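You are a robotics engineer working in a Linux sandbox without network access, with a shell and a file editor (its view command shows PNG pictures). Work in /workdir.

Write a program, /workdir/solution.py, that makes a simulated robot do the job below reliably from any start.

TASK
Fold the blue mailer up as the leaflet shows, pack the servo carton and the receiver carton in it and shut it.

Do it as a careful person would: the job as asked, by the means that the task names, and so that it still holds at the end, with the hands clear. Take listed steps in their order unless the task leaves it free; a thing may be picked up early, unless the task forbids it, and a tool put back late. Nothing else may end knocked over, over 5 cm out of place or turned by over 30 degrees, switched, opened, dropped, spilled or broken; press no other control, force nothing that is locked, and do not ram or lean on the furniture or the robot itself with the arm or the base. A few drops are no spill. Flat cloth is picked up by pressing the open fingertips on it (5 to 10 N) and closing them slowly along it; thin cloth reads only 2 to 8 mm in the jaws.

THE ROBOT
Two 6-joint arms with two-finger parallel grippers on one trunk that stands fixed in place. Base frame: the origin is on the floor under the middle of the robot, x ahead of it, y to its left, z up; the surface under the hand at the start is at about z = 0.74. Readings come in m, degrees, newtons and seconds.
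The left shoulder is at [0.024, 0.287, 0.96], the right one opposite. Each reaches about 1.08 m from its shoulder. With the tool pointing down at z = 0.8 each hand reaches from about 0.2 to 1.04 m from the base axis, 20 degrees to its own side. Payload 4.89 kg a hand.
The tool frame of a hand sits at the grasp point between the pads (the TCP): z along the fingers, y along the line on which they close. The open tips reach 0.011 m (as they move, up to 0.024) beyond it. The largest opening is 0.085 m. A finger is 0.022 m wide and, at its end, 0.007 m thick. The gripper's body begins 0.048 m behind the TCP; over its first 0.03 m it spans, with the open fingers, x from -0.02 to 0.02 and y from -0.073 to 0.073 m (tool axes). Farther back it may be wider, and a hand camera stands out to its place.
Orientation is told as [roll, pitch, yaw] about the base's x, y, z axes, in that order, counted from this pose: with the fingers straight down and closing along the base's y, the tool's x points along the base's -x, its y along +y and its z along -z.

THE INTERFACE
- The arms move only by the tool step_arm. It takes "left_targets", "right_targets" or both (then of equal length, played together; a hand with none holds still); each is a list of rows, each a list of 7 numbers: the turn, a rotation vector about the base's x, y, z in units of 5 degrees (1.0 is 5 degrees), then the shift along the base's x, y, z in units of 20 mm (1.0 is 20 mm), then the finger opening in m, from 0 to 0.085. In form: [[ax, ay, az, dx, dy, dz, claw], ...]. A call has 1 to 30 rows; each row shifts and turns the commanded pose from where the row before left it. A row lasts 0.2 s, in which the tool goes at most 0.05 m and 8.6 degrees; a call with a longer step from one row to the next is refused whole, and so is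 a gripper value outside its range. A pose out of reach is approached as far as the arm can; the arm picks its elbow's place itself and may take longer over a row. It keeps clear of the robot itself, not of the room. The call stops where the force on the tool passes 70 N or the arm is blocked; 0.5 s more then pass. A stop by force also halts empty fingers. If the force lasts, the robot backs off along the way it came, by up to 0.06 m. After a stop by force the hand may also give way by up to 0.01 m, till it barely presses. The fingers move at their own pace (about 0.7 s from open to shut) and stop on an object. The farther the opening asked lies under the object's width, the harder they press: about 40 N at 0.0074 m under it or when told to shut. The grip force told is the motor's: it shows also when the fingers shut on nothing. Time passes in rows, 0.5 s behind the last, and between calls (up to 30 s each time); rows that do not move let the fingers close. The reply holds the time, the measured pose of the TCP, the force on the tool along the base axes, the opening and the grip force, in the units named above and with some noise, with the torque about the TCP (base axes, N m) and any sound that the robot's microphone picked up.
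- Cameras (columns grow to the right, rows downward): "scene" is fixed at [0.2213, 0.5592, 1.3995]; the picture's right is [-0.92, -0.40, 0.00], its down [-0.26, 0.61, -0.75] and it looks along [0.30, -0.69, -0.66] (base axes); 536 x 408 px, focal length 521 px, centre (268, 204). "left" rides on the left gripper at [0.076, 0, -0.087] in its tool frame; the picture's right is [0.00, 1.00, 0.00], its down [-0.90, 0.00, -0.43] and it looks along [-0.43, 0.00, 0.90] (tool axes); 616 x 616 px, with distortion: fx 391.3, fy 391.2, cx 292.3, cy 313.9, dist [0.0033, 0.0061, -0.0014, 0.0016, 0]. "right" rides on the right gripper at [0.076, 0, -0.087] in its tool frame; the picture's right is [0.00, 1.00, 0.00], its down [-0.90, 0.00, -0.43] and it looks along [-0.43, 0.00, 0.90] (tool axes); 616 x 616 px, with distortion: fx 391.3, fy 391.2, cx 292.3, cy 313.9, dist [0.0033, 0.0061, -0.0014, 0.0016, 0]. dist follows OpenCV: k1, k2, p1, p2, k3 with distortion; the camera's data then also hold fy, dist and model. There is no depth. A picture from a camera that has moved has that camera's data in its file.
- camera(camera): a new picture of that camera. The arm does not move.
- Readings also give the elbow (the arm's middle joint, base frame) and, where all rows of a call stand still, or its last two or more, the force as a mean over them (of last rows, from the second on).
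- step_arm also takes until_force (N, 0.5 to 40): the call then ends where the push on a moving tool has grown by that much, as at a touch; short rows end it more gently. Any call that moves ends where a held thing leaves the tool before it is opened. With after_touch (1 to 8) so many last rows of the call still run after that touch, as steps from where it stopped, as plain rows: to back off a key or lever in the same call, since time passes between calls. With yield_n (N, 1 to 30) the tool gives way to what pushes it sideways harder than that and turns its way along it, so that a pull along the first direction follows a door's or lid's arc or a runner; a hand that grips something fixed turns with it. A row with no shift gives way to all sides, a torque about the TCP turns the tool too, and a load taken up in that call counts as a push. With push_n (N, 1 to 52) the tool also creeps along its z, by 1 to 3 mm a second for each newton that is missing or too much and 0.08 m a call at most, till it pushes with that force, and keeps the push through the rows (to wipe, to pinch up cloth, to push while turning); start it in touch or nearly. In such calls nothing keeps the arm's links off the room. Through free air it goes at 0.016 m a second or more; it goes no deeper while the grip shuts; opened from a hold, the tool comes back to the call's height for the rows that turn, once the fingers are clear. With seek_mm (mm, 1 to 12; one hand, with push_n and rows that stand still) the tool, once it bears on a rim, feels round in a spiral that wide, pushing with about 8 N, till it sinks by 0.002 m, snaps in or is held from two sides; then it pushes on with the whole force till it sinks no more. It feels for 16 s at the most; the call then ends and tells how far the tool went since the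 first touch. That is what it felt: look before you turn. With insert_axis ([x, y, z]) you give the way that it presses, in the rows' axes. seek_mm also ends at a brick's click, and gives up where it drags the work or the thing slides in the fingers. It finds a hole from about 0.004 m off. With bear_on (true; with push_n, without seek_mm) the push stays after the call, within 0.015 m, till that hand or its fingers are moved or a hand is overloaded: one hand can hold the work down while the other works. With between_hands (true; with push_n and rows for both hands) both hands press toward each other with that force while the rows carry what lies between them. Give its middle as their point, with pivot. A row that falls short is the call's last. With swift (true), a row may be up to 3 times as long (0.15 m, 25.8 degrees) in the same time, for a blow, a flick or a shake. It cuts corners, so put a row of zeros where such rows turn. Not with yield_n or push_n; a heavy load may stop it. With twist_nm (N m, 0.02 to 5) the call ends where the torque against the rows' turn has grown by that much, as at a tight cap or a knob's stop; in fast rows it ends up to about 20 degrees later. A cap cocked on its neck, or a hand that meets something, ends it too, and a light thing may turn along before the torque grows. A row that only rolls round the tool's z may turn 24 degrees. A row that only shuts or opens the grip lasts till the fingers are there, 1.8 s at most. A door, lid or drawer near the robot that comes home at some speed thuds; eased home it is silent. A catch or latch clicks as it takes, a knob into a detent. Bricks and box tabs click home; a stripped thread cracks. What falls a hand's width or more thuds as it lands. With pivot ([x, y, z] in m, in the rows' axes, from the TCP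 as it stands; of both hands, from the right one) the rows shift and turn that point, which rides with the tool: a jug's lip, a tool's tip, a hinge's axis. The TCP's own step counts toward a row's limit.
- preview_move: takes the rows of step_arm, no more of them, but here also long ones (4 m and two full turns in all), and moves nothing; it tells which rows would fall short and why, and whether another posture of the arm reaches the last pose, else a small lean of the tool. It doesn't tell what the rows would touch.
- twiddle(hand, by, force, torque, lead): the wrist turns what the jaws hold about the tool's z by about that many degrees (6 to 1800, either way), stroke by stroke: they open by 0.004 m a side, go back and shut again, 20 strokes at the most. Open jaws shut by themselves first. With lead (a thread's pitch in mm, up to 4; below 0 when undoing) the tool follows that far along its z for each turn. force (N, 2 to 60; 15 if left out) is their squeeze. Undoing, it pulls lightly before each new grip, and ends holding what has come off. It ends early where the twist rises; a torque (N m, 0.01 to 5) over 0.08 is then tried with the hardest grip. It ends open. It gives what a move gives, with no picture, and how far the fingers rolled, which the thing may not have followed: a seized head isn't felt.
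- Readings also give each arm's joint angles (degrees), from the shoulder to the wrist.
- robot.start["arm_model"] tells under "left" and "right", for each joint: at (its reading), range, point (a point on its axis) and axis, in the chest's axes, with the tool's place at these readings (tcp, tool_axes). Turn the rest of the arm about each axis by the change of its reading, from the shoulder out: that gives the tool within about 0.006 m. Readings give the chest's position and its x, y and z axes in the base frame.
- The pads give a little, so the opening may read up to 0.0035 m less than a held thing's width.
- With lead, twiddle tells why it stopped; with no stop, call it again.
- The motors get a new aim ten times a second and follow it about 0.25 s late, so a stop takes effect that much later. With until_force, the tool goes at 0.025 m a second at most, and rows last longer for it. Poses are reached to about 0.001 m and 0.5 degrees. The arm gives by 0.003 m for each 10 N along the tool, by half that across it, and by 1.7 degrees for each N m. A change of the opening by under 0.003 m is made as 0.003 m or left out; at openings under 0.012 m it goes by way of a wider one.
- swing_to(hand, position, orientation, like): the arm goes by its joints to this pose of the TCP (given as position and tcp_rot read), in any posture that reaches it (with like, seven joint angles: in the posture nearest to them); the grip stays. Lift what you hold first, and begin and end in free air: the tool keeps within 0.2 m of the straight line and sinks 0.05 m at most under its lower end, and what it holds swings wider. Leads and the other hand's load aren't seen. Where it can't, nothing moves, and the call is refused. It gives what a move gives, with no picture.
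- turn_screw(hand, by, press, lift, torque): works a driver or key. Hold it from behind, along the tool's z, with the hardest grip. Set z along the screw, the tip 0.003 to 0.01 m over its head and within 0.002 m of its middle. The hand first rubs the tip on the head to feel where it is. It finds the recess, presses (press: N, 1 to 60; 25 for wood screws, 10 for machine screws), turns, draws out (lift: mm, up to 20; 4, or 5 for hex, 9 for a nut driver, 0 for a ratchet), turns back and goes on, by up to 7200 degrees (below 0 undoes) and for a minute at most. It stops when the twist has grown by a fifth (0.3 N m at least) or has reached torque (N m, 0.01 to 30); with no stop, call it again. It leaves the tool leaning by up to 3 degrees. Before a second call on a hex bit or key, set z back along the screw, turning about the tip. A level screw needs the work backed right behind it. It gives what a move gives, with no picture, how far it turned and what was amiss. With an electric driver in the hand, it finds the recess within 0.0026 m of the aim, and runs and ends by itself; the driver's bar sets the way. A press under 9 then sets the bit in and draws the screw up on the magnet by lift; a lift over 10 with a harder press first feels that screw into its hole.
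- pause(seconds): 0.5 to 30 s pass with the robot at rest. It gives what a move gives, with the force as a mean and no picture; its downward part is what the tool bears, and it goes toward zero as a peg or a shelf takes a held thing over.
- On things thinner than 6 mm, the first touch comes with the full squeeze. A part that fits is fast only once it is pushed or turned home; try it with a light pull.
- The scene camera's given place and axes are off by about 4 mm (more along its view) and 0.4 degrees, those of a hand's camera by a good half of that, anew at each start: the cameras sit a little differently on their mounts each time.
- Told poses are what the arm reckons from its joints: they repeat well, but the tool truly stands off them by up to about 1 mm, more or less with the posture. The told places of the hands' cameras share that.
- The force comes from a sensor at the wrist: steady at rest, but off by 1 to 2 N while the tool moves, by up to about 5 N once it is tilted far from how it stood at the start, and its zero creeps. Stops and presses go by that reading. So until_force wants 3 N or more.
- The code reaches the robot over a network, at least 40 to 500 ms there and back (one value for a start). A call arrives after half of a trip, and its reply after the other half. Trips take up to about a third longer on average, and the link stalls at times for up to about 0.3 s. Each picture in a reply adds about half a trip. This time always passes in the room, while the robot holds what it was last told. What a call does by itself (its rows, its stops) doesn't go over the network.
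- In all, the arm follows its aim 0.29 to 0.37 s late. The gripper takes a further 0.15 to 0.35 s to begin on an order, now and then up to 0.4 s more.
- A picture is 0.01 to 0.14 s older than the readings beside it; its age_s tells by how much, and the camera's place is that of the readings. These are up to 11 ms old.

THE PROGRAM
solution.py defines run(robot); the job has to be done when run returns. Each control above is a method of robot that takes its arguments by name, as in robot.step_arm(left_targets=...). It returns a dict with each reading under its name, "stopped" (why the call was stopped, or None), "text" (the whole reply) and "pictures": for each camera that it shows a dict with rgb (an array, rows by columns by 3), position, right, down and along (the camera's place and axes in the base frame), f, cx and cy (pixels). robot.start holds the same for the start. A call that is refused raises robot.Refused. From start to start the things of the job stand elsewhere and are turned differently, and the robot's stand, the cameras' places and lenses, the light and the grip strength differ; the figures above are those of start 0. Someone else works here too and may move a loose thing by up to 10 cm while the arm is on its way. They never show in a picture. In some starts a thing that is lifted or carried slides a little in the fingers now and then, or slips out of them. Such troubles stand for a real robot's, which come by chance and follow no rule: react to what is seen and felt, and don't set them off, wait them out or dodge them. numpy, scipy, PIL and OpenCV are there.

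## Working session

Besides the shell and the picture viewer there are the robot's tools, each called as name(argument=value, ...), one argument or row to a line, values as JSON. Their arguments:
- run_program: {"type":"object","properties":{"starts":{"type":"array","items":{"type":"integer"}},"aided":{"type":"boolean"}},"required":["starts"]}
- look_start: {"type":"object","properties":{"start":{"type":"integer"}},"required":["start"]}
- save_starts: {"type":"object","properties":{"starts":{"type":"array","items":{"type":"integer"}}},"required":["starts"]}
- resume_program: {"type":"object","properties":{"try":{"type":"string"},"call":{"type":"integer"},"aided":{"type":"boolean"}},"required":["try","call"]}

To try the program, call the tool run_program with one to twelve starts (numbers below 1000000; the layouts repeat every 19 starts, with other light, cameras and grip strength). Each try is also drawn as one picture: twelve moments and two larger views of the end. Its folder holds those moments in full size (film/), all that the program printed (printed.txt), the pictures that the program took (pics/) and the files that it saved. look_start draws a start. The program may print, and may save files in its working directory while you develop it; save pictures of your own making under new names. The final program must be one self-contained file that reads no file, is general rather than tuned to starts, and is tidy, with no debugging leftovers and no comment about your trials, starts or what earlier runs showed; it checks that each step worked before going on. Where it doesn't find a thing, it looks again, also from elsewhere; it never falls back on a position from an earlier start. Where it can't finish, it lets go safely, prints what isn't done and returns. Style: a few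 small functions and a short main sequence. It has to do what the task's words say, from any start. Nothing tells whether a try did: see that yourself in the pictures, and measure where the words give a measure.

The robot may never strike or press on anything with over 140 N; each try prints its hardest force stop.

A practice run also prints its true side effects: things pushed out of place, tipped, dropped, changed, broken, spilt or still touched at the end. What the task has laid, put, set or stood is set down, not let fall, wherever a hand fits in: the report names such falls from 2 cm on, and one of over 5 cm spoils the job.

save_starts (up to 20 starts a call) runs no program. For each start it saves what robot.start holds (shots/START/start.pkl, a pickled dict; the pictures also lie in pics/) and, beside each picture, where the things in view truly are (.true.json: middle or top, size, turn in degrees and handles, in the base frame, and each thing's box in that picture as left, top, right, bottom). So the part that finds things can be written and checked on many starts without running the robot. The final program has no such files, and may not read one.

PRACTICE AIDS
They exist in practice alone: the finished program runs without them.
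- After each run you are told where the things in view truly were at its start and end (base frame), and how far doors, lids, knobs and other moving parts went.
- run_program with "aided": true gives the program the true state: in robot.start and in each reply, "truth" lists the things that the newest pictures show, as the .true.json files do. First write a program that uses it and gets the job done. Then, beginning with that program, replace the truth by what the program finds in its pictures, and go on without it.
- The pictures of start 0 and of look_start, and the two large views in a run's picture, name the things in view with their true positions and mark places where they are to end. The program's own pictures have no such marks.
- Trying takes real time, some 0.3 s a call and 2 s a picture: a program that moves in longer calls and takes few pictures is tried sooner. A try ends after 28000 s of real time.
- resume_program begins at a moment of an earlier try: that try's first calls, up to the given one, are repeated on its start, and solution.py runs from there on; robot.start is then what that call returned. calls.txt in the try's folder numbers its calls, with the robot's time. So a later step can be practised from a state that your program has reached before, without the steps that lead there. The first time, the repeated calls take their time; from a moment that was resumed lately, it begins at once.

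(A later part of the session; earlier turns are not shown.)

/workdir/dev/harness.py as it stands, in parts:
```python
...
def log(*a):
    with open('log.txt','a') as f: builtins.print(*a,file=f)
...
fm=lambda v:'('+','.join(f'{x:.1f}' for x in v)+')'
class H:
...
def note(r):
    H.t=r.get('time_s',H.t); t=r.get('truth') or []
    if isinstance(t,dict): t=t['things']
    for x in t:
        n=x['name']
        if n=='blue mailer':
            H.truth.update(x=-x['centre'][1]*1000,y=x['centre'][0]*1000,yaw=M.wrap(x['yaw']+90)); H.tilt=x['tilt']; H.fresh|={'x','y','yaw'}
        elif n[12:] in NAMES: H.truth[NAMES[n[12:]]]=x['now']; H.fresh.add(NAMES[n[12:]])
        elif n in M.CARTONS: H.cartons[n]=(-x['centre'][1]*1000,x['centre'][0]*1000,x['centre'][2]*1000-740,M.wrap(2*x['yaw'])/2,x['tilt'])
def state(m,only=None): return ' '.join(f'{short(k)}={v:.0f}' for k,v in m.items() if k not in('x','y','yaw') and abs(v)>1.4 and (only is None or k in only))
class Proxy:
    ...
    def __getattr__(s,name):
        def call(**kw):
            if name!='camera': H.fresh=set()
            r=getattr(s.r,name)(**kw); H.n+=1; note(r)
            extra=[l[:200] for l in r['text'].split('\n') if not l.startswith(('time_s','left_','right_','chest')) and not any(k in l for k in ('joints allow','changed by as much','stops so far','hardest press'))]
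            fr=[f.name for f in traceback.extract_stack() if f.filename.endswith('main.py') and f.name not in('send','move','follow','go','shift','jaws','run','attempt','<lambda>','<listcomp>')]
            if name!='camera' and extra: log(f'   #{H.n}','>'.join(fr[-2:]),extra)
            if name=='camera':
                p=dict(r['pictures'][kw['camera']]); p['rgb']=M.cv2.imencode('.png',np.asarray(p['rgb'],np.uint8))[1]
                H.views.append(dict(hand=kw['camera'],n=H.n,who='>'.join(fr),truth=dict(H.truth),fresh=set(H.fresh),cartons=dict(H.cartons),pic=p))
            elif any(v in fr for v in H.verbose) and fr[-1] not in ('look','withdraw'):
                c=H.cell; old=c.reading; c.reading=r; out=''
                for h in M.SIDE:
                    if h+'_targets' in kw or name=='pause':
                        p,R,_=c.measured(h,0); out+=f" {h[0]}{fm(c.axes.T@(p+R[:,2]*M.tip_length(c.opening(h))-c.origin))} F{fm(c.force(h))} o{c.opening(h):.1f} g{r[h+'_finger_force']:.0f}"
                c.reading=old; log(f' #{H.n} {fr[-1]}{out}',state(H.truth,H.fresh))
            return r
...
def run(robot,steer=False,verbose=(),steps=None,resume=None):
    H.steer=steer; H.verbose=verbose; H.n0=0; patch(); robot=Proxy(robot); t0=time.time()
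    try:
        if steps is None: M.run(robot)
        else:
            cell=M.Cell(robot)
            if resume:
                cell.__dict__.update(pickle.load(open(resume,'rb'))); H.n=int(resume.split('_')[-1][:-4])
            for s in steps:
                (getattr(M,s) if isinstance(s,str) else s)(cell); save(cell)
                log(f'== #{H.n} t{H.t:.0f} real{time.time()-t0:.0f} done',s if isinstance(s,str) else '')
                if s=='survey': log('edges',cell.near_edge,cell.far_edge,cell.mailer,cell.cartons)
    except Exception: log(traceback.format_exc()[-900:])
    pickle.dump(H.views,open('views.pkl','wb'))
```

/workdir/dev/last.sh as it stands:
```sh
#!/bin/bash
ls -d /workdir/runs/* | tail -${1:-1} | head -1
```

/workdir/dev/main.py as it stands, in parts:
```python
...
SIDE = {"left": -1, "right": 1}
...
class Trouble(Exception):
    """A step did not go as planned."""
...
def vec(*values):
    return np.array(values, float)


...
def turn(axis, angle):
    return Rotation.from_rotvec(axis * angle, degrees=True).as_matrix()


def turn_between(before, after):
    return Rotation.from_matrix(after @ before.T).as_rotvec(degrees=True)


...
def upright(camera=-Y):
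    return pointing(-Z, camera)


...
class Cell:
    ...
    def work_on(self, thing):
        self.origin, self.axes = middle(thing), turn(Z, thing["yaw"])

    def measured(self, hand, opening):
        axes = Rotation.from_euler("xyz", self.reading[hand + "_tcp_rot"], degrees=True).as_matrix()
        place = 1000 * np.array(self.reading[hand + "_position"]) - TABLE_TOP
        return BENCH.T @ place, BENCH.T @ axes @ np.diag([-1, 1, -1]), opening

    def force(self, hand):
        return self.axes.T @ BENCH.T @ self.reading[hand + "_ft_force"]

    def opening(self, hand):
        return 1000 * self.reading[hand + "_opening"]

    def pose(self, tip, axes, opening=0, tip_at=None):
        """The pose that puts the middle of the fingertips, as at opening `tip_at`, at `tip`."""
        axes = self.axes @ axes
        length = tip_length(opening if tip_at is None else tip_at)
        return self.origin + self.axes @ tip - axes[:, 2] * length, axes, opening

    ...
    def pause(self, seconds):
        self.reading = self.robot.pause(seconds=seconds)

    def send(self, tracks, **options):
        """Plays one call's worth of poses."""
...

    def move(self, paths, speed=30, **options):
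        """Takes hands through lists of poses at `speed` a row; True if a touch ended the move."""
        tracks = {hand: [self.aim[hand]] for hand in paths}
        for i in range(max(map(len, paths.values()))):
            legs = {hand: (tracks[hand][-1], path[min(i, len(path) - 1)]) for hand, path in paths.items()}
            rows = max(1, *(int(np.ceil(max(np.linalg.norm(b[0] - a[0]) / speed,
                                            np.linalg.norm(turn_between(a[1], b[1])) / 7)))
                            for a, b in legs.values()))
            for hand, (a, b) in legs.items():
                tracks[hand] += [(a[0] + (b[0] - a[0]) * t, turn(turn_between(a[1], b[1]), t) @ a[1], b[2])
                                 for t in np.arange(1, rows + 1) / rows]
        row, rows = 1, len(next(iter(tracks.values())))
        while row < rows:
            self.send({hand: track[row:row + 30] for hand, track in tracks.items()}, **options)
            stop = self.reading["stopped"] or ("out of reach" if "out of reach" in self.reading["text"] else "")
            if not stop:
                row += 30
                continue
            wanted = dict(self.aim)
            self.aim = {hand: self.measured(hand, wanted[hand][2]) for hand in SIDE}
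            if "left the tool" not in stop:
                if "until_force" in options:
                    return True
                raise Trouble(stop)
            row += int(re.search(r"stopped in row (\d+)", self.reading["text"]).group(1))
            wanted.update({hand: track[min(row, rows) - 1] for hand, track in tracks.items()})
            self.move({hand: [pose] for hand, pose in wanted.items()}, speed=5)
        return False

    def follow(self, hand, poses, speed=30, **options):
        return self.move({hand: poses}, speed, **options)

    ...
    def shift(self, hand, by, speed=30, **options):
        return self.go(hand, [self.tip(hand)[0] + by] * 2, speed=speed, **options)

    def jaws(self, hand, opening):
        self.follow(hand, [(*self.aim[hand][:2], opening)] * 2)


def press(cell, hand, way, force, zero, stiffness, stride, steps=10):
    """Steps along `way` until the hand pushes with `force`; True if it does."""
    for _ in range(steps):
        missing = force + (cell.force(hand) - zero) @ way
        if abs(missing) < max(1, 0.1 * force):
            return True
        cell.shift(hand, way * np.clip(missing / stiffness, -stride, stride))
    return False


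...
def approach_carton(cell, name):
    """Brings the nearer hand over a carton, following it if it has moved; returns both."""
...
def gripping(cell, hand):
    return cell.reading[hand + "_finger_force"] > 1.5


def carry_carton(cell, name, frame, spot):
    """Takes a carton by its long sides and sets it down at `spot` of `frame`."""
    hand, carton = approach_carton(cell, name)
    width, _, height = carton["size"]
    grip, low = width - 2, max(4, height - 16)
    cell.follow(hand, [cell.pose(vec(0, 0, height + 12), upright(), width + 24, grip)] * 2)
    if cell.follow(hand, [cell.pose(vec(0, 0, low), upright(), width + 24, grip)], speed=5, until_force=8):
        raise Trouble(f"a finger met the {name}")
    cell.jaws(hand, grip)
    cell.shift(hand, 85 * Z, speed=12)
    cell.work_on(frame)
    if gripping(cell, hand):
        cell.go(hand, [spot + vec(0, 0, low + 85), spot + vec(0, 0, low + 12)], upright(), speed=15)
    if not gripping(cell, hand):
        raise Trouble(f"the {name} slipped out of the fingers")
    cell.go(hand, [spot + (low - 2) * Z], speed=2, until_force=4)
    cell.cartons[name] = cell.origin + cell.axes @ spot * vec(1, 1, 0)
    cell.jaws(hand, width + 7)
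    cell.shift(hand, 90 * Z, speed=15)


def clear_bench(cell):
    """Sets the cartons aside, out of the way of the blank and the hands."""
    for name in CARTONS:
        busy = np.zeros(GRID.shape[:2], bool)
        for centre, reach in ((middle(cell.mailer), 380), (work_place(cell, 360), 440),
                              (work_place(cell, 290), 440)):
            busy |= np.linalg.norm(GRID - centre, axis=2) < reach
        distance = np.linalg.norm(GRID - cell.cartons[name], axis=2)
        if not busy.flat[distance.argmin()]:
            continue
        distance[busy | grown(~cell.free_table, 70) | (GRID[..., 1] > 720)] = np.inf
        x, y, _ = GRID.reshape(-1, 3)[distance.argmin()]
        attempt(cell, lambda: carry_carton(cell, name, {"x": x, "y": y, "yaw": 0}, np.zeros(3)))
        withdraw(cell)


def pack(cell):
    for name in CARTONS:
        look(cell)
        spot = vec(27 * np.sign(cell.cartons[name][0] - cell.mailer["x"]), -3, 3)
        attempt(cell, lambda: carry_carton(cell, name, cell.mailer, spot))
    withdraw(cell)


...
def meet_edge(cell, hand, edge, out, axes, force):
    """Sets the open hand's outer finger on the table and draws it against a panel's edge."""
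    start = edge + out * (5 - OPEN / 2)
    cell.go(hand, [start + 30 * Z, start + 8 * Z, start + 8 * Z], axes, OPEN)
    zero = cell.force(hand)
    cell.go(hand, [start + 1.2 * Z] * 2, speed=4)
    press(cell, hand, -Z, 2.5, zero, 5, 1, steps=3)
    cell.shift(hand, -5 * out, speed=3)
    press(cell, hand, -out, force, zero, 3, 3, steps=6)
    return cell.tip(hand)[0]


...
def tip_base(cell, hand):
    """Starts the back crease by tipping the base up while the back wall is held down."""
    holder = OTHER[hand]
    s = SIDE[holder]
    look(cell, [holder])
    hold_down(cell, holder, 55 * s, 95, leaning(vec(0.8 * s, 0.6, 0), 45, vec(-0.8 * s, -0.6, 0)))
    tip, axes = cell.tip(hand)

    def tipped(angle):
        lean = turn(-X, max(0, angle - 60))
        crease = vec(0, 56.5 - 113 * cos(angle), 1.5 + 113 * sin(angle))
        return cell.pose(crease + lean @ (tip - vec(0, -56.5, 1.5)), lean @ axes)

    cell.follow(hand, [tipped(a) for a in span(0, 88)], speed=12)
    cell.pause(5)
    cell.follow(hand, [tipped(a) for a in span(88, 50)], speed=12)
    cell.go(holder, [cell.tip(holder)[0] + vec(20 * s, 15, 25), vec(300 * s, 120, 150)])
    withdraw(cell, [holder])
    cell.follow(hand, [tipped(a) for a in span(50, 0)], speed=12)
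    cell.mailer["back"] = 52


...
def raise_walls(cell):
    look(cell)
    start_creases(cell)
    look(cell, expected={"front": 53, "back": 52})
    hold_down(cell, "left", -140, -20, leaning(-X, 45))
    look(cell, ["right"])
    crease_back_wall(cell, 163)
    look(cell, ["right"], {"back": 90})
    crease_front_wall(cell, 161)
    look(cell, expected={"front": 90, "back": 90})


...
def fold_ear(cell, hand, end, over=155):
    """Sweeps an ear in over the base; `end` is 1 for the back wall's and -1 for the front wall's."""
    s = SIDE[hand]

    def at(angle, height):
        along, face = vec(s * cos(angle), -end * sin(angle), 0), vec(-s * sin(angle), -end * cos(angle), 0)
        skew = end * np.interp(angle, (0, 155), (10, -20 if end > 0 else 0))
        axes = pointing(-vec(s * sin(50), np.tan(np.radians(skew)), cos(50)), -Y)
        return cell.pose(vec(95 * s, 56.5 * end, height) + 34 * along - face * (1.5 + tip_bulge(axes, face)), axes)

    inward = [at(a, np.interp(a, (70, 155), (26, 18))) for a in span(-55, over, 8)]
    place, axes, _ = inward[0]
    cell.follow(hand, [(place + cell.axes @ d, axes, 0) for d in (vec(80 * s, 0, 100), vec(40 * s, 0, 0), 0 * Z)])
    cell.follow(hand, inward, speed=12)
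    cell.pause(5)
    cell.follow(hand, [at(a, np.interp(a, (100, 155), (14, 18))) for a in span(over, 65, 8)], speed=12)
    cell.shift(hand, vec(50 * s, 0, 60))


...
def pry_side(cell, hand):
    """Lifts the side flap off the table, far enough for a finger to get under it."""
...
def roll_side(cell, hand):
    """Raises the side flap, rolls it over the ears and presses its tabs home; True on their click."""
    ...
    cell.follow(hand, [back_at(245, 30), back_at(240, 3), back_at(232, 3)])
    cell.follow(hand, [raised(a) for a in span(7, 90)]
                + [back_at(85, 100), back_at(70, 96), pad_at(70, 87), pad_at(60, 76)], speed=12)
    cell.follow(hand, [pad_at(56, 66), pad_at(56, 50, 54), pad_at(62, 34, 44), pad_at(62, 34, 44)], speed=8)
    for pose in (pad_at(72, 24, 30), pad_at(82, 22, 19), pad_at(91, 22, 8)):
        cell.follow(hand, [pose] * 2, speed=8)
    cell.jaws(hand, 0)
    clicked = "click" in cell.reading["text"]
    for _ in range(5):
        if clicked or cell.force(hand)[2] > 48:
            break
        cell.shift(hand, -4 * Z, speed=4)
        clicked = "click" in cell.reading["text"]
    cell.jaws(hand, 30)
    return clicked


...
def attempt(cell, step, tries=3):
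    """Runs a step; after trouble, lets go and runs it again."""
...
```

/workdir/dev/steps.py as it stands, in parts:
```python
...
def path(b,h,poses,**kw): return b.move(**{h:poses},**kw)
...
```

```bash
cd /workdir; python - <<'E'
s=open('dev/harness.py').read()
s=s.replace("c.reading=old; log(","""                    elif np.linalg.norm(c.force(h))>2: out+=f" [{h[0]} F{fm(c.force(h))}]"
                c.reading=old; log(""").replace("                                    elif","                    elif")
open('dev/harness.py','w').write(s)
E
sed -n 40,47p dev/harness.py; ls runs/043_start1/*.pkl | tr '\n' ' '; grep -h -B1 -A12 "up r\|up l" runs/036_start1/log.txt | cut -c1-220 | tail -22
cat > solution.py <<'E'
import sys; sys.path.insert(0,'/workdir/dev')
import harness, main as M
def go(cell):
    cell.reading=cell.robot.pause(seconds=0.5)
    M.pry_side(cell,'left'); M.roll_side(cell,'left')
def run(robot):
    harness.run(robot,steer=True,verbose=('roll_side','pry_side'),steps=[go],resume='/workdir/runs/043_start1/state_185.pkl')
E
```

```text
                    if h+'_targets' in kw or name=='pause':
                        p,R,_=c.measured(h,0); out+=f" {h[0]}{fm(c.axes.T@(p+R[:,2]*M.tip_length(c.opening(h))-c.origin))} F{fm(c.force(h))} o{c.opening(h):.1f} g{r[h+'_finger_force']:.0f}"
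                    elif np.linalg.norm(c.force(h))>2: out+=f" [{h[0]} F{fm(c.force(h))}]"
                c.reading=old; log(f' #{H.n} {fr[-1]}{out}',state(H.truth,H.fresh))
            return r
        return call
def patch():
    look0=M.look; fit0=M.fit; agree0=M.agreement; mc0=M.measure_carton
runs/043_start1/state_106.pkl runs/043_start1/state_112.pkl runs/043_start1/state_124.pkl runs/043_start1/state_135.pkl runs/043_start1/state_142.pkl runs/043_start1/state_157.pkl runs/043_start1/state_163.pkl runs/043_start1/state_178.pkl runs/043_start1/state_185.pkl runs/043_start1/state_25.pkl runs/043_start1/state_51.pkl runs/043_start1/state_56.pkl runs/043_start1/state_6.pkl runs/043_start1/state_63.pkl runs/043_start1/state_88.pkl runs/043_start1/views.pkl #67 t=313.3 let go l:(-177.2,0.1,111.5) F(-0.7,0.2,-1.2) o85 F=85 B=83 Lfe=88 Lbe=87 Ltop=13 Lin=2 Rfe=90 Rbe=86 |M0,0,1 y-88 t0 
#69 t=322.4 up l:(-90.2,-2.9,76.9) F(-2.1,0.7,1.7) o61 F=85 B=83 Lfe=90 Lbe=90 Lout=90 Ltop=60 Lin=14 Rfe=90 Rbe=86 |M0,1,1 y-88 t0 
#70 t=324.2 over l:(-83.0,-2.6,51.1) F(-1.5,1.0,2.9) o55 F=85 B=83 Lfe=90 Lbe=90 Lout=90 Ltop=84 Lin=29 Rfe=90 Rbe=86 |M0,1,1 y-88 t0 
#71 t=325.7 over l:(-83.9,-2.5,34.6) F(0.1,1.1,2.0) o44 F=85 B=84 Lfe=90 Lbe=90 Lout=90 Ltop=88 Lin=49 Rfe=90 Rbe=86 |M0,1,1 y-88 t0 
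#72 t=327.1 over l:(-86.9,-2.8,22.6) F(0.6,-0.8,1.5) o30 F=85 B=84 Lfe=90 Lbe=90 Lout=90 Ltop=90 Lin=66 Rfe=90 Rbe=86 |M0,1,1 y-88 t0 
#73 t=329.1 over l:(-88.9,-2.5,21.1) F(5.4,-1.9,6.3) o21 F=85 B=84 Lfe=89 Lbe=89 Lout=89 Ltop=88 Lin=77 Rfe=90 Rbe=86 |M0,1,1 y-88 t0 
#74 t=330.4 over l:(-92.0,-2.5,21.6) F(7.7,-2.4,8.0) o15 F=85 B=84 Lfe=89 Lbe=89 Lout=89 Ltop=73 Lin=100 Rfe=90 Rbe=86 |M0,1,1 y-88 t0 
#75 t=332.3 pinched l:(-94.7,-2.5,21.2) F(1.0,-2.1,9.1) o9 F=85 B=84 Lfe=90 Lbe=90 Lout=90 Ltop=70 Lin=110 Rfe=90 Rbe=86 |M0,1,1 y-88 t0 
   >> ['heard: click, click']
#76 t=333.7 down l:(-94.7,-2.2,19.7) F(-0.9,-3.8,19.5) o10 F=87 B=86 Lfe=90 Lbe=90 Lout=90 Ltop=81 Lin=99 Rfe=90 Rbe=86 |M0,1,1 y-89 t0 
#78 t=337.9 open l:(-95.1,-2.2,20.1) F(-0.5,0.0,0.1) o30 F=88 B=88 Lfe=90 Lbe=90 Lout=90 Ltop=81 Lin=98 Rfe=90 Rbe=86 |M0,1,1 y-89 t0 
```

resume_program(
  try="043_start1",
  call=185,
  aided=true,
)

```text
start 1: the program ran to its end; ended at 525 s after 36 calls; force stops 0; side effects: spares box is still touched; picture: runs/044_start1/film.png
truly, at the start (base frame, m): blue mailer middle [0.58, -0.047, 0.741], turned -93.0 degrees; servo carton middle [0.626, 0.366, 0.749], turned -173.0 degrees; blue mailer inside top [0.584, -0.047, 0.743], turned -93.0 degrees; receiver carton middle [0.716, -0.247, 0.748], turned 23.0 degrees; blue mailer right inner wall middle [0.568, -0.245, 0.741], turned to 0.0 degrees (shut 90.0, open 0.0); blue mailer right wall top middle [0.57, -0.211, 0.741], turned to 0.0 degrees (shut 90.0, open 0.0); blue mailer right outer wall middle [0.572, -0.176, 0.741], turned to -0.0 degrees (shut 90.0, open 0.0); blue mailer right back ear middle [0.66, -0.172, 0.741], turned to 0.0 degrees (shut 90.0, open 0.0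); blue mailer right front ear middle [0.487, -0.161, 0.741], turned to -0.0 degrees (shut 90.0, open 0.0); blue mailer left inner wall middle [0.592, 0.152, 0.741], turned to 0.0 degrees (shut 90.0, open 0.0); blue mailer right lid wing middle [0.748, -0.167, 0.741], turned to 0.0 degrees (shut 90.0, open 0.0); blue mailer left wall top middle [0.59, 0.118, 0.741], turned to 0.0 degrees (shut 90.0, open 0.0); blue mailer back wall middle [0.668, -0.052, 0.741], turned to -0.0 degrees (shut 90.0, open 0.0); blue mailer left outer wall middle [0.588, 0.083, 0.741], turned to -0.0 degrees (shut 90.0, open 0.0); blue mailer front wall middle [0.493, -0.041, 0.741], turned to 0.0 degrees (shut 90.0, open 0.0); blue mailer left front ear middle [0.501, 0.078, 0.741], turned to -0.0 degrees (shut 90.0, open 0.0)
truly, at the end (base frame, m): blue mailer middle [0.566, 0.006, 0.741], turned -88.0 degrees; servo carton middle [0.629, 0.436, 0.749], turned 180.0 degrees; blue mailer inside top [0.57, 0.006, 0.743], turned -88.0 degrees; receiver carton middle [0.722, -0.41, 0.748], turned 0.0 degrees; blue mailer left inner wall middle [0.562, 0.097, 0.774], turned to 97.6 degrees (shut 90.0, open 0.0); blue mailer left outer wall middle [0.562, 0.104, 0.773], turned to 89.6 degrees (shut 90.0, open 0.0); blue mailer left wall top middle [0.562, 0.101, 0.805], turned to 81.7 degrees (shut 90.0, open 0.0); blue mailer left front ear middle [0.53, 0.099, 0.773], turned to 89.5 degrees (shut 90.0, open 0.0); blue mailer left back ear middle [0.594, 0.102, 0.772], turned to 89.5 degrees (shut 90.0, open 0.0); blue mailer right front ear middle [0.538, -0.091, 0.773], turned to 89.5 degrees (shut 90.0, open 0.0); blue mailer front wall middle [0.509, 0.003, 0.773], turned to 88.0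 degrees (shut 90.0, open 0.0); blue mailer back wall middle [0.623, 0.008, 0.773], turned to 90.2 degrees (shut 90.0, open 0.0); blue mailer right outer wall middle [0.572, -0.124, 0.742], turned to 0.1 degrees (shut 90.0, open 0.0); blue mailer left lid wing middle [0.618, 0.118, 0.86], turned to 0.8 degrees (shut 90.0, open 0.0); blue mailer right back ear middle [0.645, -0.104, 0.772], turned to -45.2 degrees (shut 90.0, open 0.0); blue mailer lid middle [0.623, 0.008, 0.859], turned to -0.7 degrees (shut 90.0, open 0.0)
truly, parts that move: blue mailer right inner wall turns from 90 (shut) to 0 (open) degrees: 0 at the start, -0.1 to 0 on the way, 0 at the end; blue mailer right wall top turns from 90 (shut) to 0 (open) degrees: 0 at the start, -0.1 to 0.1 on the way, 0 at the end; blue mailer right outer wall turns from 90 (shut) to 0 (open) degrees: -0 at the start, -0 to 0.5 on the way, 0.1 at the end; blue mailer right back ear turns from 90 (shut) to 0 (open) degrees: 0 at the start, -91.1 to 0.2 on the way, -45.2 at the end; blue mailer right front ear turns from 90 (shut) to 0 (open) degrees: -0 at the start, -45.9 to 152.9 on the way, 89.5 at the end; blue mailer left inner wall turns from 90 (shut) to 0 (open) degrees: 0 at the start, -0.1 to 110.9 on the way, 97.6 at the end; blue mailer right lid wing turns from 90 (shut) to 0 (open) degrees: 0 at the start, 0 to 0.2 on the way, 0.1 at the end; blue mailer left wall top turns from 90 (shut) to 0 (open) degrees: 0 at the start, -0.1 to 93.1 on the way, 81.7 at the end
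```

```bash
cd /workdir; d=$(sh dev/last.sh); cat $d/log.txt | cut -c1-200; ls $d/film
```

```text
 #187 pry_side l(-190.4,-0.0,119.6) F(-0.9,0.3,-0.3) o85.3 g0 [r F(1.0,-7.2,33.2)] Rfe=90 front=84 back=90 Rbe=-45 Lfe=88
 #188 meet_edge l(-190.8,-0.5,7.1) F(-0.7,0.0,-0.5) o85.3 g0 [r F(1.8,-7.2,33.3)] Rfe=90 front=84 back=90 Rbe=-45 Lfe=88 Lbe=87
 #189 meet_edge l(-191.1,-0.1,2.4) F(-1.0,-0.4,4.7) o85.7 g1 [r F(1.4,-6.9,32.7)] Rfe=90 front=84 back=90 Rbe=-45 Lfe=88 Lbe=87
 #190 press l(-191.0,-0.1,2.3) F(-1.0,-0.1,4.6) o85.7 g1 [r F(1.4,-6.6,32.9)] Rfe=90 front=84 back=90 Rbe=-45 Lfe=88 Lbe=87
 #191 press l(-191.0,-0.2,2.4) F(-0.3,1.0,2.8) o85.3 g1 [r F(1.5,-6.6,33.0)] Rfe=90 front=84 back=90 Rbe=-45 Lfe=88 Lbe=87
 #192 meet_edge l(-186.3,0.1,2.4) F(-2.4,-0.0,1.5) o85.3 g1 [r F(1.6,-6.5,32.9)] Rfe=90 front=84 back=90 Rbe=-45 Lfe=88 Lbe=87
 #193 press l(-185.8,0.2,2.3) F(-6.5,1.2,1.6) o85.3 g1 [r F(1.3,-5.5,32.7)] Rfe=90 front=84 back=90 Rbe=-45 Lfe=88 Lbe=87
 #194 press l(-185.8,0.2,2.3) F(-7.7,0.8,1.9) o85.3 g1 [r F(1.2,-5.4,32.6)] Rfe=90 front=84 back=90 Rbe=-45 Lfe=88 Lbe=87
 #195 pry_side l(-165.6,0.2,53.5) F(-5.0,1.7,0.0) o85.3 g1 [r F(1.4,-5.4,32.7)] Rfe=90 front=84 back=90 Rbe=-45 Lfe=88 Lbe=87 Lo=4 Li=16 Lt=28
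 #196 pause l(-165.1,0.1,53.5) F(-4.6,1.5,-0.1) o85.3 g1 r(29.7,-6.1,5.3) F(1.4,-5.3,32.6) o0.0 g23 Rfe=90 front=84 back=90 Rbe=-45 Lfe=88 Lbe=87 Lo=4 Li=16 Lt=28
 #197 pry_side l(-186.7,-0.6,28.3) F(-0.2,0.0,-0.5) o85.3 g0 [r F(1.5,-5.1,32.8)] Rfe=90 front=84 back=90 Rbe=-45 Lfe=88 Lbe=87 Li=3 Lt=11
 #198 meet_edge l(-191.0,0.1,7.8) F(-0.4,-0.1,0.3) o85.3 g0 [r F(1.5,-5.1,32.9)] Rfe=90 front=84 back=90 Rbe=-45 Lfe=88 Lbe=87 Li=3 Lt=11
 #199 meet_edge l(-191.2,0.4,2.5) F(-0.9,-0.1,4.5) o85.7 g1 [r F(1.3,-4.7,32.4)] Rfe=90 front=84 back=90 Rbe=-45 Lfe=88 Lbe=87 Li=3 Lt=11
 #200 press l(-191.2,0.3,2.5) F(-0.8,-0.1,4.5) o85.7 g1 [r F(1.2,-4.5,32.5)] Rfe=90 front=84 back=90 Rbe=-45 Lfe=88 Lbe=87 Li=3 Lt=11
 #201 press l(-191.1,0.3,2.5) F(-0.2,0.2,2.7) o85.3 g1 [r F(1.2,-4.4,32.5)] Rfe=90 front=84 back=90 Rbe=-45 Lfe=88 Lbe=87 Li=3 Lt=11
 #202 meet_edge l(-186.8,-0.0,2.0) F(-3.7,0.8,4.1) o85.3 g1 [r F(1.0,-4.5,32.4)] Rfe=90 front=84 back=90 Rbe=-45 Lfe=88 Lbe=87 Li=3 Lt=11
 #203 press l(-186.3,-0.0,2.3) F(-2.3,0.9,1.8) o85.3 g1 [r F(1.1,-4.5,32.6)] Rfe=90 front=84 back=90 Rbe=-45 Lfe=88 Lbe=87 Li=3 Lt=11
 #204 press l(-184.8,0.1,2.1) F(-3.6,0.7,4.1) o85.3 g1 [r F(1.1,-4.4,32.3)] Rfe=90 front=84 back=90 Rbe=-45 Lfe=88 Lbe=87 Li=3 Lt=11
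 #205 press l(-184.3,-0.3,2.3) F(-2.6,0.8,2.4) o85.3 g1 [r F(1.2,-4.5,32.5)] Rfe=90 front=84 back=90 Rbe=-45 Lfe=88 Lbe=87 Li=3 Lt=11
 #206 press l(-183.3,-0.2,2.1) F(-4.8,0.2,4.4) o85.3 g1 [r F(1.3,-4.3,32.4)] Rfe=90 front=84 back=90 Rbe=-45 Lfe=88 Lbe=87 Li=3 Lt=11
 #207 pry_side l(-148.5,0.3,70.5) F(-2.5,-0.4,-0.1) o85.3 g0 [r F(1.1,-4.3,32.4)] Rfe=90 front=84 back=90 Rbe=-45 Lfe=88 Lbe=87 Lo=20 Li=14 Lt=28
 #208 pause l(-148.6,0.3,70.5) F(-2.7,-0.2,0.0) o85.3 g1 r(29.6,-5.9,5.2) F(1.1,-4.2,32.3) o0.0 g23 Rfe=90 front=84 back=90 Rbe=-45 Lfe=88 Lbe=87 Lo=20 Li=14 Lt=28
 #209 pry_side l(-191.4,0.2,28.1) F(-0.5,0.5,0.5) o85.3 g0 [r F(1.3,-4.1,32.5)] Rfe=90 front=84 back=90 Rbe=-45 Lfe=88 Lbe=87 Lo=7 Li=4 Lt=13
 #210 roll_side l(-274.8,-3.3,1.7) F(-1.5,0.7,-0.4) o60.1 g0 [r F(0.7,-5.4,32.8)] Rfe=90 front=84 back=90 Rbe=-45 Lfe=88 Lbe=87 Li=2 Lt=10
 #211 roll_side l(-90.5,-2.8,76.4) F(-1.8,1.9,1.3) o61.2 g0 [r F(1.1,-5.3,32.9)] Rfe=90 front=84 back=90 Rbe=-45 Lfe=90 Lbe=90 Lo=90 Li=14 Lt=57
 #212 roll_side l(-84.0,-3.1,34.3) F(0.1,-0.3,2.5) o44.6 g1 [r F(0.9,-4.7,32.4)] Rfe=90 front=84 back=90 Rbe=-45 Lfe=90 Lbe=90 Lo=90 Li=45 Lt=91
 #213 roll_side l(-87.5,-2.6,24.5) F(0.5,0.7,1.2) o29.9 g0 [r F(1.0,-4.7,32.7)] Rfe=90 front=85 back=90 Rbe=-45 Lfe=90 Lbe=90 Lo=90 Li=62 Lt=93
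 #214 roll_side l(-89.6,-2.8,22.3) F(9.0,1.0,1.4) o20.9 g8 [r F(-0.3,-3.1,32.0)] Rfe=90 front=85 back=90 Rbe=-45 Lfe=89 Lbe=90 Lo=89 Li=76 Lt=88
 #215 roll_side l(-95.0,-2.7,23.1) F(1.0,-1.2,4.1) o9.4 g9 [r F(-0.6,-2.7,32.0)] Rfe=90 front=85 back=90 Rbe=-45 Lfe=90 Lbe=90 Lo=90 Li=111 Lt=69
 #216 roll_side l(-95.3,-2.6,22.3) F(1.9,-1.6,3.9) o9.7 g33 [r F(-0.8,-2.8,31.7)] Rfe=90 front=85 back=90 Rbe=-45 Lfe=90 Lbe=90 Lo=90 Li=105 Lt=75
 #217 roll_side l(-95.3,-2.6,22.3) F(0.1,-1.8,10.7) o9.7 g32 [r F(-0.9,-2.6,31.4)] Rfe=90 front=85 back=90 Rbe=-45 Lfe=90 Lbe=90 Lo=90 Li=105 Lt=75
 #218 roll_side l(-95.2,-2.5,22.2) F(-0.8,-3.2,20.3) o9.7 g33 [r F(-0.8,-1.8,30.8)] Rfe=90 front=85 back=90 Rbe=-45 Lfe=90 Lbe=90 Lo=90 Li=105 Lt=76
 #219 roll_side l(-95.2,-2.5,22.0) F(-2.5,-7.3,31.5) o9.7 g33 [r F(-1.0,-1.3,30.6)] Rfe=90 front=85 back=90 Rbe=-45 Lfe=90 Lbe=90 Lo=90 Li=103 Lt=77
   #220 roll_side ['heard: click, click']
 #220 roll_side l(-95.1,-2.3,21.5) F(-3.2,-8.5,38.3) o9.7 g32 [r F(-0.8,-0.9,30.4)] Rfe=90 front=87 back=90 Rbe=-45 Lfe=90 Lbe=90 Lo=90 Li=99 Lt=81
 #221 roll_side l(-95.3,-2.7,22.6) F(-0.2,-0.4,-0.4) o30.2 g0 [r F(-0.6,-2.5,31.7)] Rfe=90 front=88 back=90 Rbe=-45 Lfe=90 Lbe=90 Lo=90 Li=98 Lt=82
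== #221 t525 real45 done 
00_0s.png
01_29s.png
02_58s.png
03_81s.png
04_107s.png
05_136s.png
06_167s.png
07_214s.png
08_271s.png
09_339s.png
10_429s.png
11_525s.png
```

```bash
cd /workdir; python - <<'E'
s=open('dev/main.py').read()
def sub(old,new):
    global s
    assert s.count(old)==1,(s.count(old),old); s=s.replace(old,new)
def block(start,end,new):
    global s
    i=s.index(start); j=s.index(end,i); s=s[:i]+new+s[j:]
block('    def move(self, paths','    def follow(self','''    def tracks(self, paths, speed):
        """Cuts lists of poses into rows of at most `speed` and 7 degrees, the hands in step."""
        tracks = {hand: [self.aim[hand]] for hand in paths}
        for i in range(max(map(len, paths.values()))):
            legs = {hand: (tracks[hand][-1], path[min(i, len(path) - 1)]) for hand, path in paths.items()}
            rows = max(1, *(int(np.ceil(max(np.linalg.norm(b[0] - a[0]) / speed,
                                            np.linalg.norm(turn_between(a[1], b[1])) / 7)))
                            for a, b in legs.values()))
            for hand, (a, b) in legs.items():
                tracks[hand] += [(a[0] + (b[0] - a[0]) * t, turn(turn_between(a[1], b[1]), t) @ a[1], b[2])
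                                 for t in np.arange(1, rows + 1) / rows]
        return {hand: track[1:] for hand, track in tracks.items()}

    def move(self, paths, speed=30, resumes=3, **options):
        """Takes hands through lists of poses; True if the touch asked for ended the move.

        Any stop relaxes both hands.  When it was only card sliding out of the fingers, or a
        jolt to the hand that holds still, both take up their aims again and the move goes on.
        """
        tracks = self.tracks(paths, speed)
        while any(tracks.values()):
            self.send({hand: track[:30] for hand, track in tracks.items()}, **options)
            text, played = self.reading["text"], 30
            if self.reading["stopped"] or "out of reach" in text:
                wanted = self.aim
                self.aim = {hand: self.measured(hand, wanted[hand][2]) for hand in SIDE}
                stop = re.search(r"stopped in row (\\d+)(.*)", text)
                harmless = stop and ("left the tool" in stop[2]
                                     or any(f"({hand} hand)" in stop[2] for hand in SIDE if hand not in paths))
                if stop and not harmless and "until_force" in options:
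                    return True
                if not (harmless and resumes):
                    raise Trouble(self.reading["stopped"] or "a pose is out of reach")
                played, resumes = int(stop[1]), resumes - 1
                wanted.update({hand: track[:played][-1] for hand, track in tracks.items()})
                self.move({hand: [pose] for hand, pose in wanted.items()}, 5, resumes)
            tracks = {hand: track[played:] for hand, track in tracks.items()}
        return False

''')
block('def carry_carton(','def clear_bench(','''def pick_carton(cell, name):
    """Takes a carton lightly by its long sides; returns the hand and the fingertips' height."""
    hand, carton = approach_carton(cell, name)
    width, _, height = carton["size"]
    grip, low = width - 2, max(4, height - 16)
    cell.follow(hand, [cell.pose(vec(0, 0, height + 12), upright(), width + 24, grip)] * 2)
    if cell.follow(hand, [cell.pose(vec(0, 0, low), upright(), width + 24, grip)], speed=5, until_force=8):
        raise Trouble(f"a finger met the {name}")
    cell.jaws(hand, grip)
    if not gripping(cell, hand):
        raise Trouble(f"the {name} is not in the fingers")
    return hand, low


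def carry_carton(cell, name, frame, route):
    """Carries a carton along `route`, given in `frame`, and sets it down at its end."""
    hand, low = pick_carton(cell, name)
    try:
        cell.shift(hand, 18 * Z, speed=9, resumes=0)
        cell.work_on(frame)
        cell.go(hand, [spot + low * Z for spot in route[:-1]] + [route[-1] + (low + 12) * Z], upright(),
                speed=18, resumes=0)
        if not gripping(cell, hand):
            raise Trouble(f"the {name} slipped out of the fingers")
        cell.go(hand, [route[-1] + (low - 2) * Z], speed=2, until_force=4)
    finally:
        cell.cartons[name] = cell.aim[hand][0] * vec(1, 1, 0)
    cell.jaws(hand, cell.opening(hand) + 7)
    cell.shift(hand, 90 * Z, speed=15)


''')
sub('''{"x": x, "y": y, "yaw": 0}, np.zeros(3)))''','''{"x": x, "y": y, "yaw": 0}, [18 * Z, 0 * Z]))''')
sub('''        spot = vec(27 * np.sign(cell.cartons[name][0] - cell.mailer["x"]), -3, 3)
        attempt(cell, lambda: carry_carton(cell, name, cell.mailer, spot))
''','''        s = np.sign(cell.cartons[name][0] - cell.mailer["x"])
        route = [vec(230 * s, -3, 18), vec(190 * s, -3, 78), vec(27 * s, -3, 78), vec(27 * s, -3, 3)]
        attempt(cell, lambda: carry_carton(cell, name, cell.mailer, route))
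''')
sub('''    cell.follow(hand, [(place + cell.axes @ d, axes, 0) for d in (vec(80 * s, 0, 100), vec(40 * s, 0, 0), 0 * Z)])
''','''    cell.follow(hand, [(place + cell.axes @ d, axes, 0)
                       for d in (vec(90 * s, 30 * end, 100), vec(15 * s, 30 * end, 0), 0 * Z)])
''')
sub('''    for _ in range(5):
        if clicked or cell.force(hand)[2] > 48:''','''    for _ in range(7):
        if clicked or cell.force(hand)[2] > 50:''')
sub('cell.mailer["back"] = 52','cell.mailer["back"] = 42')
sub('{"front": 53, "back": 52}','{"front": 50, "back": 42}')
sub('''    cell.go(hand, [start + 1.2 * Z] * 2, speed=4)
    press(cell, hand, -Z, 2.5, zero, 5, 1, steps=3)
''','''    cell.go(hand, [start + 1.6 * Z] * 2, speed=4)
    press(cell, hand, -Z, 2.5, zero, 3, 1, steps=3)
''')
sub("if abs(missing) < max(1, 0.1 * force):","if abs(missing) < max(1.3, 0.1 * force):")
open('dev/main.py','w').write(s)
s=open('dev/harness.py').read()
sub("        elif n in M.CARTONS:","""        elif n in M.CARTONS:""")
sub("def state(m,","""    P={'front wall':(0,-56.5),'back wall':(0,56.5),'left outer wall':(-98.2,0),'right outer wall':(98.2,0)}
    a=[];b=[]
    for x in t:
        n=x['name'][12:]
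        if x['name']=='blue mailer': a.append((0,0)); b.append((-x['centre'][1]*1000,x['centre'][0]*1000))
        if n in P: a.append(P[n]); b.append((-x['pivot'][1]*1000,x['pivot'][0]*1000))
        if n.endswith('wall top') and abs(H.truth.get(n.split()[0]+' outer',9))<2: a.append((161.3*M.SIDE[n.split()[0]],0)); b.append((-x['pivot'][1]*1000,x['pivot'][0]*1000))
    if len(a)>=4 and H.tilt<1:
        a=np.array(a)@[1,1j]; b=np.array(b)@[1,1j]; q=np.sum((b-b.mean())*np.conj(a-a.mean())); q/=abs(q); c=b.mean()-q*a.mean()
        H.truth.update(x=c.real,y=c.imag,yaw=np.degrees(np.angle(q)))
def state(m,""")
sub("    except Exception: log(traceback.format_exc()[-900:])","    except Exception as e: log('EXC',repr(e)[:200],[(f.name,f.lineno) for f in traceback.extract_tb(e.__traceback__)][1:])")
open('dev/harness.py','w').write(s)
E
cat > solution.py <<'E'
import sys; sys.path.insert(0,'/workdir/dev')
import harness
def run(robot):
    harness.run(robot,steer=True,verbose=('close_lid',),steps=['survey','calibrate','clear_bench','raise_walls','fold_ears','lock_sides','pack','fold_lid_flaps','shut'])
E
python -c "import sys; sys.path.insert(0,'dev'); import harness"
```

```text
(no output)
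```

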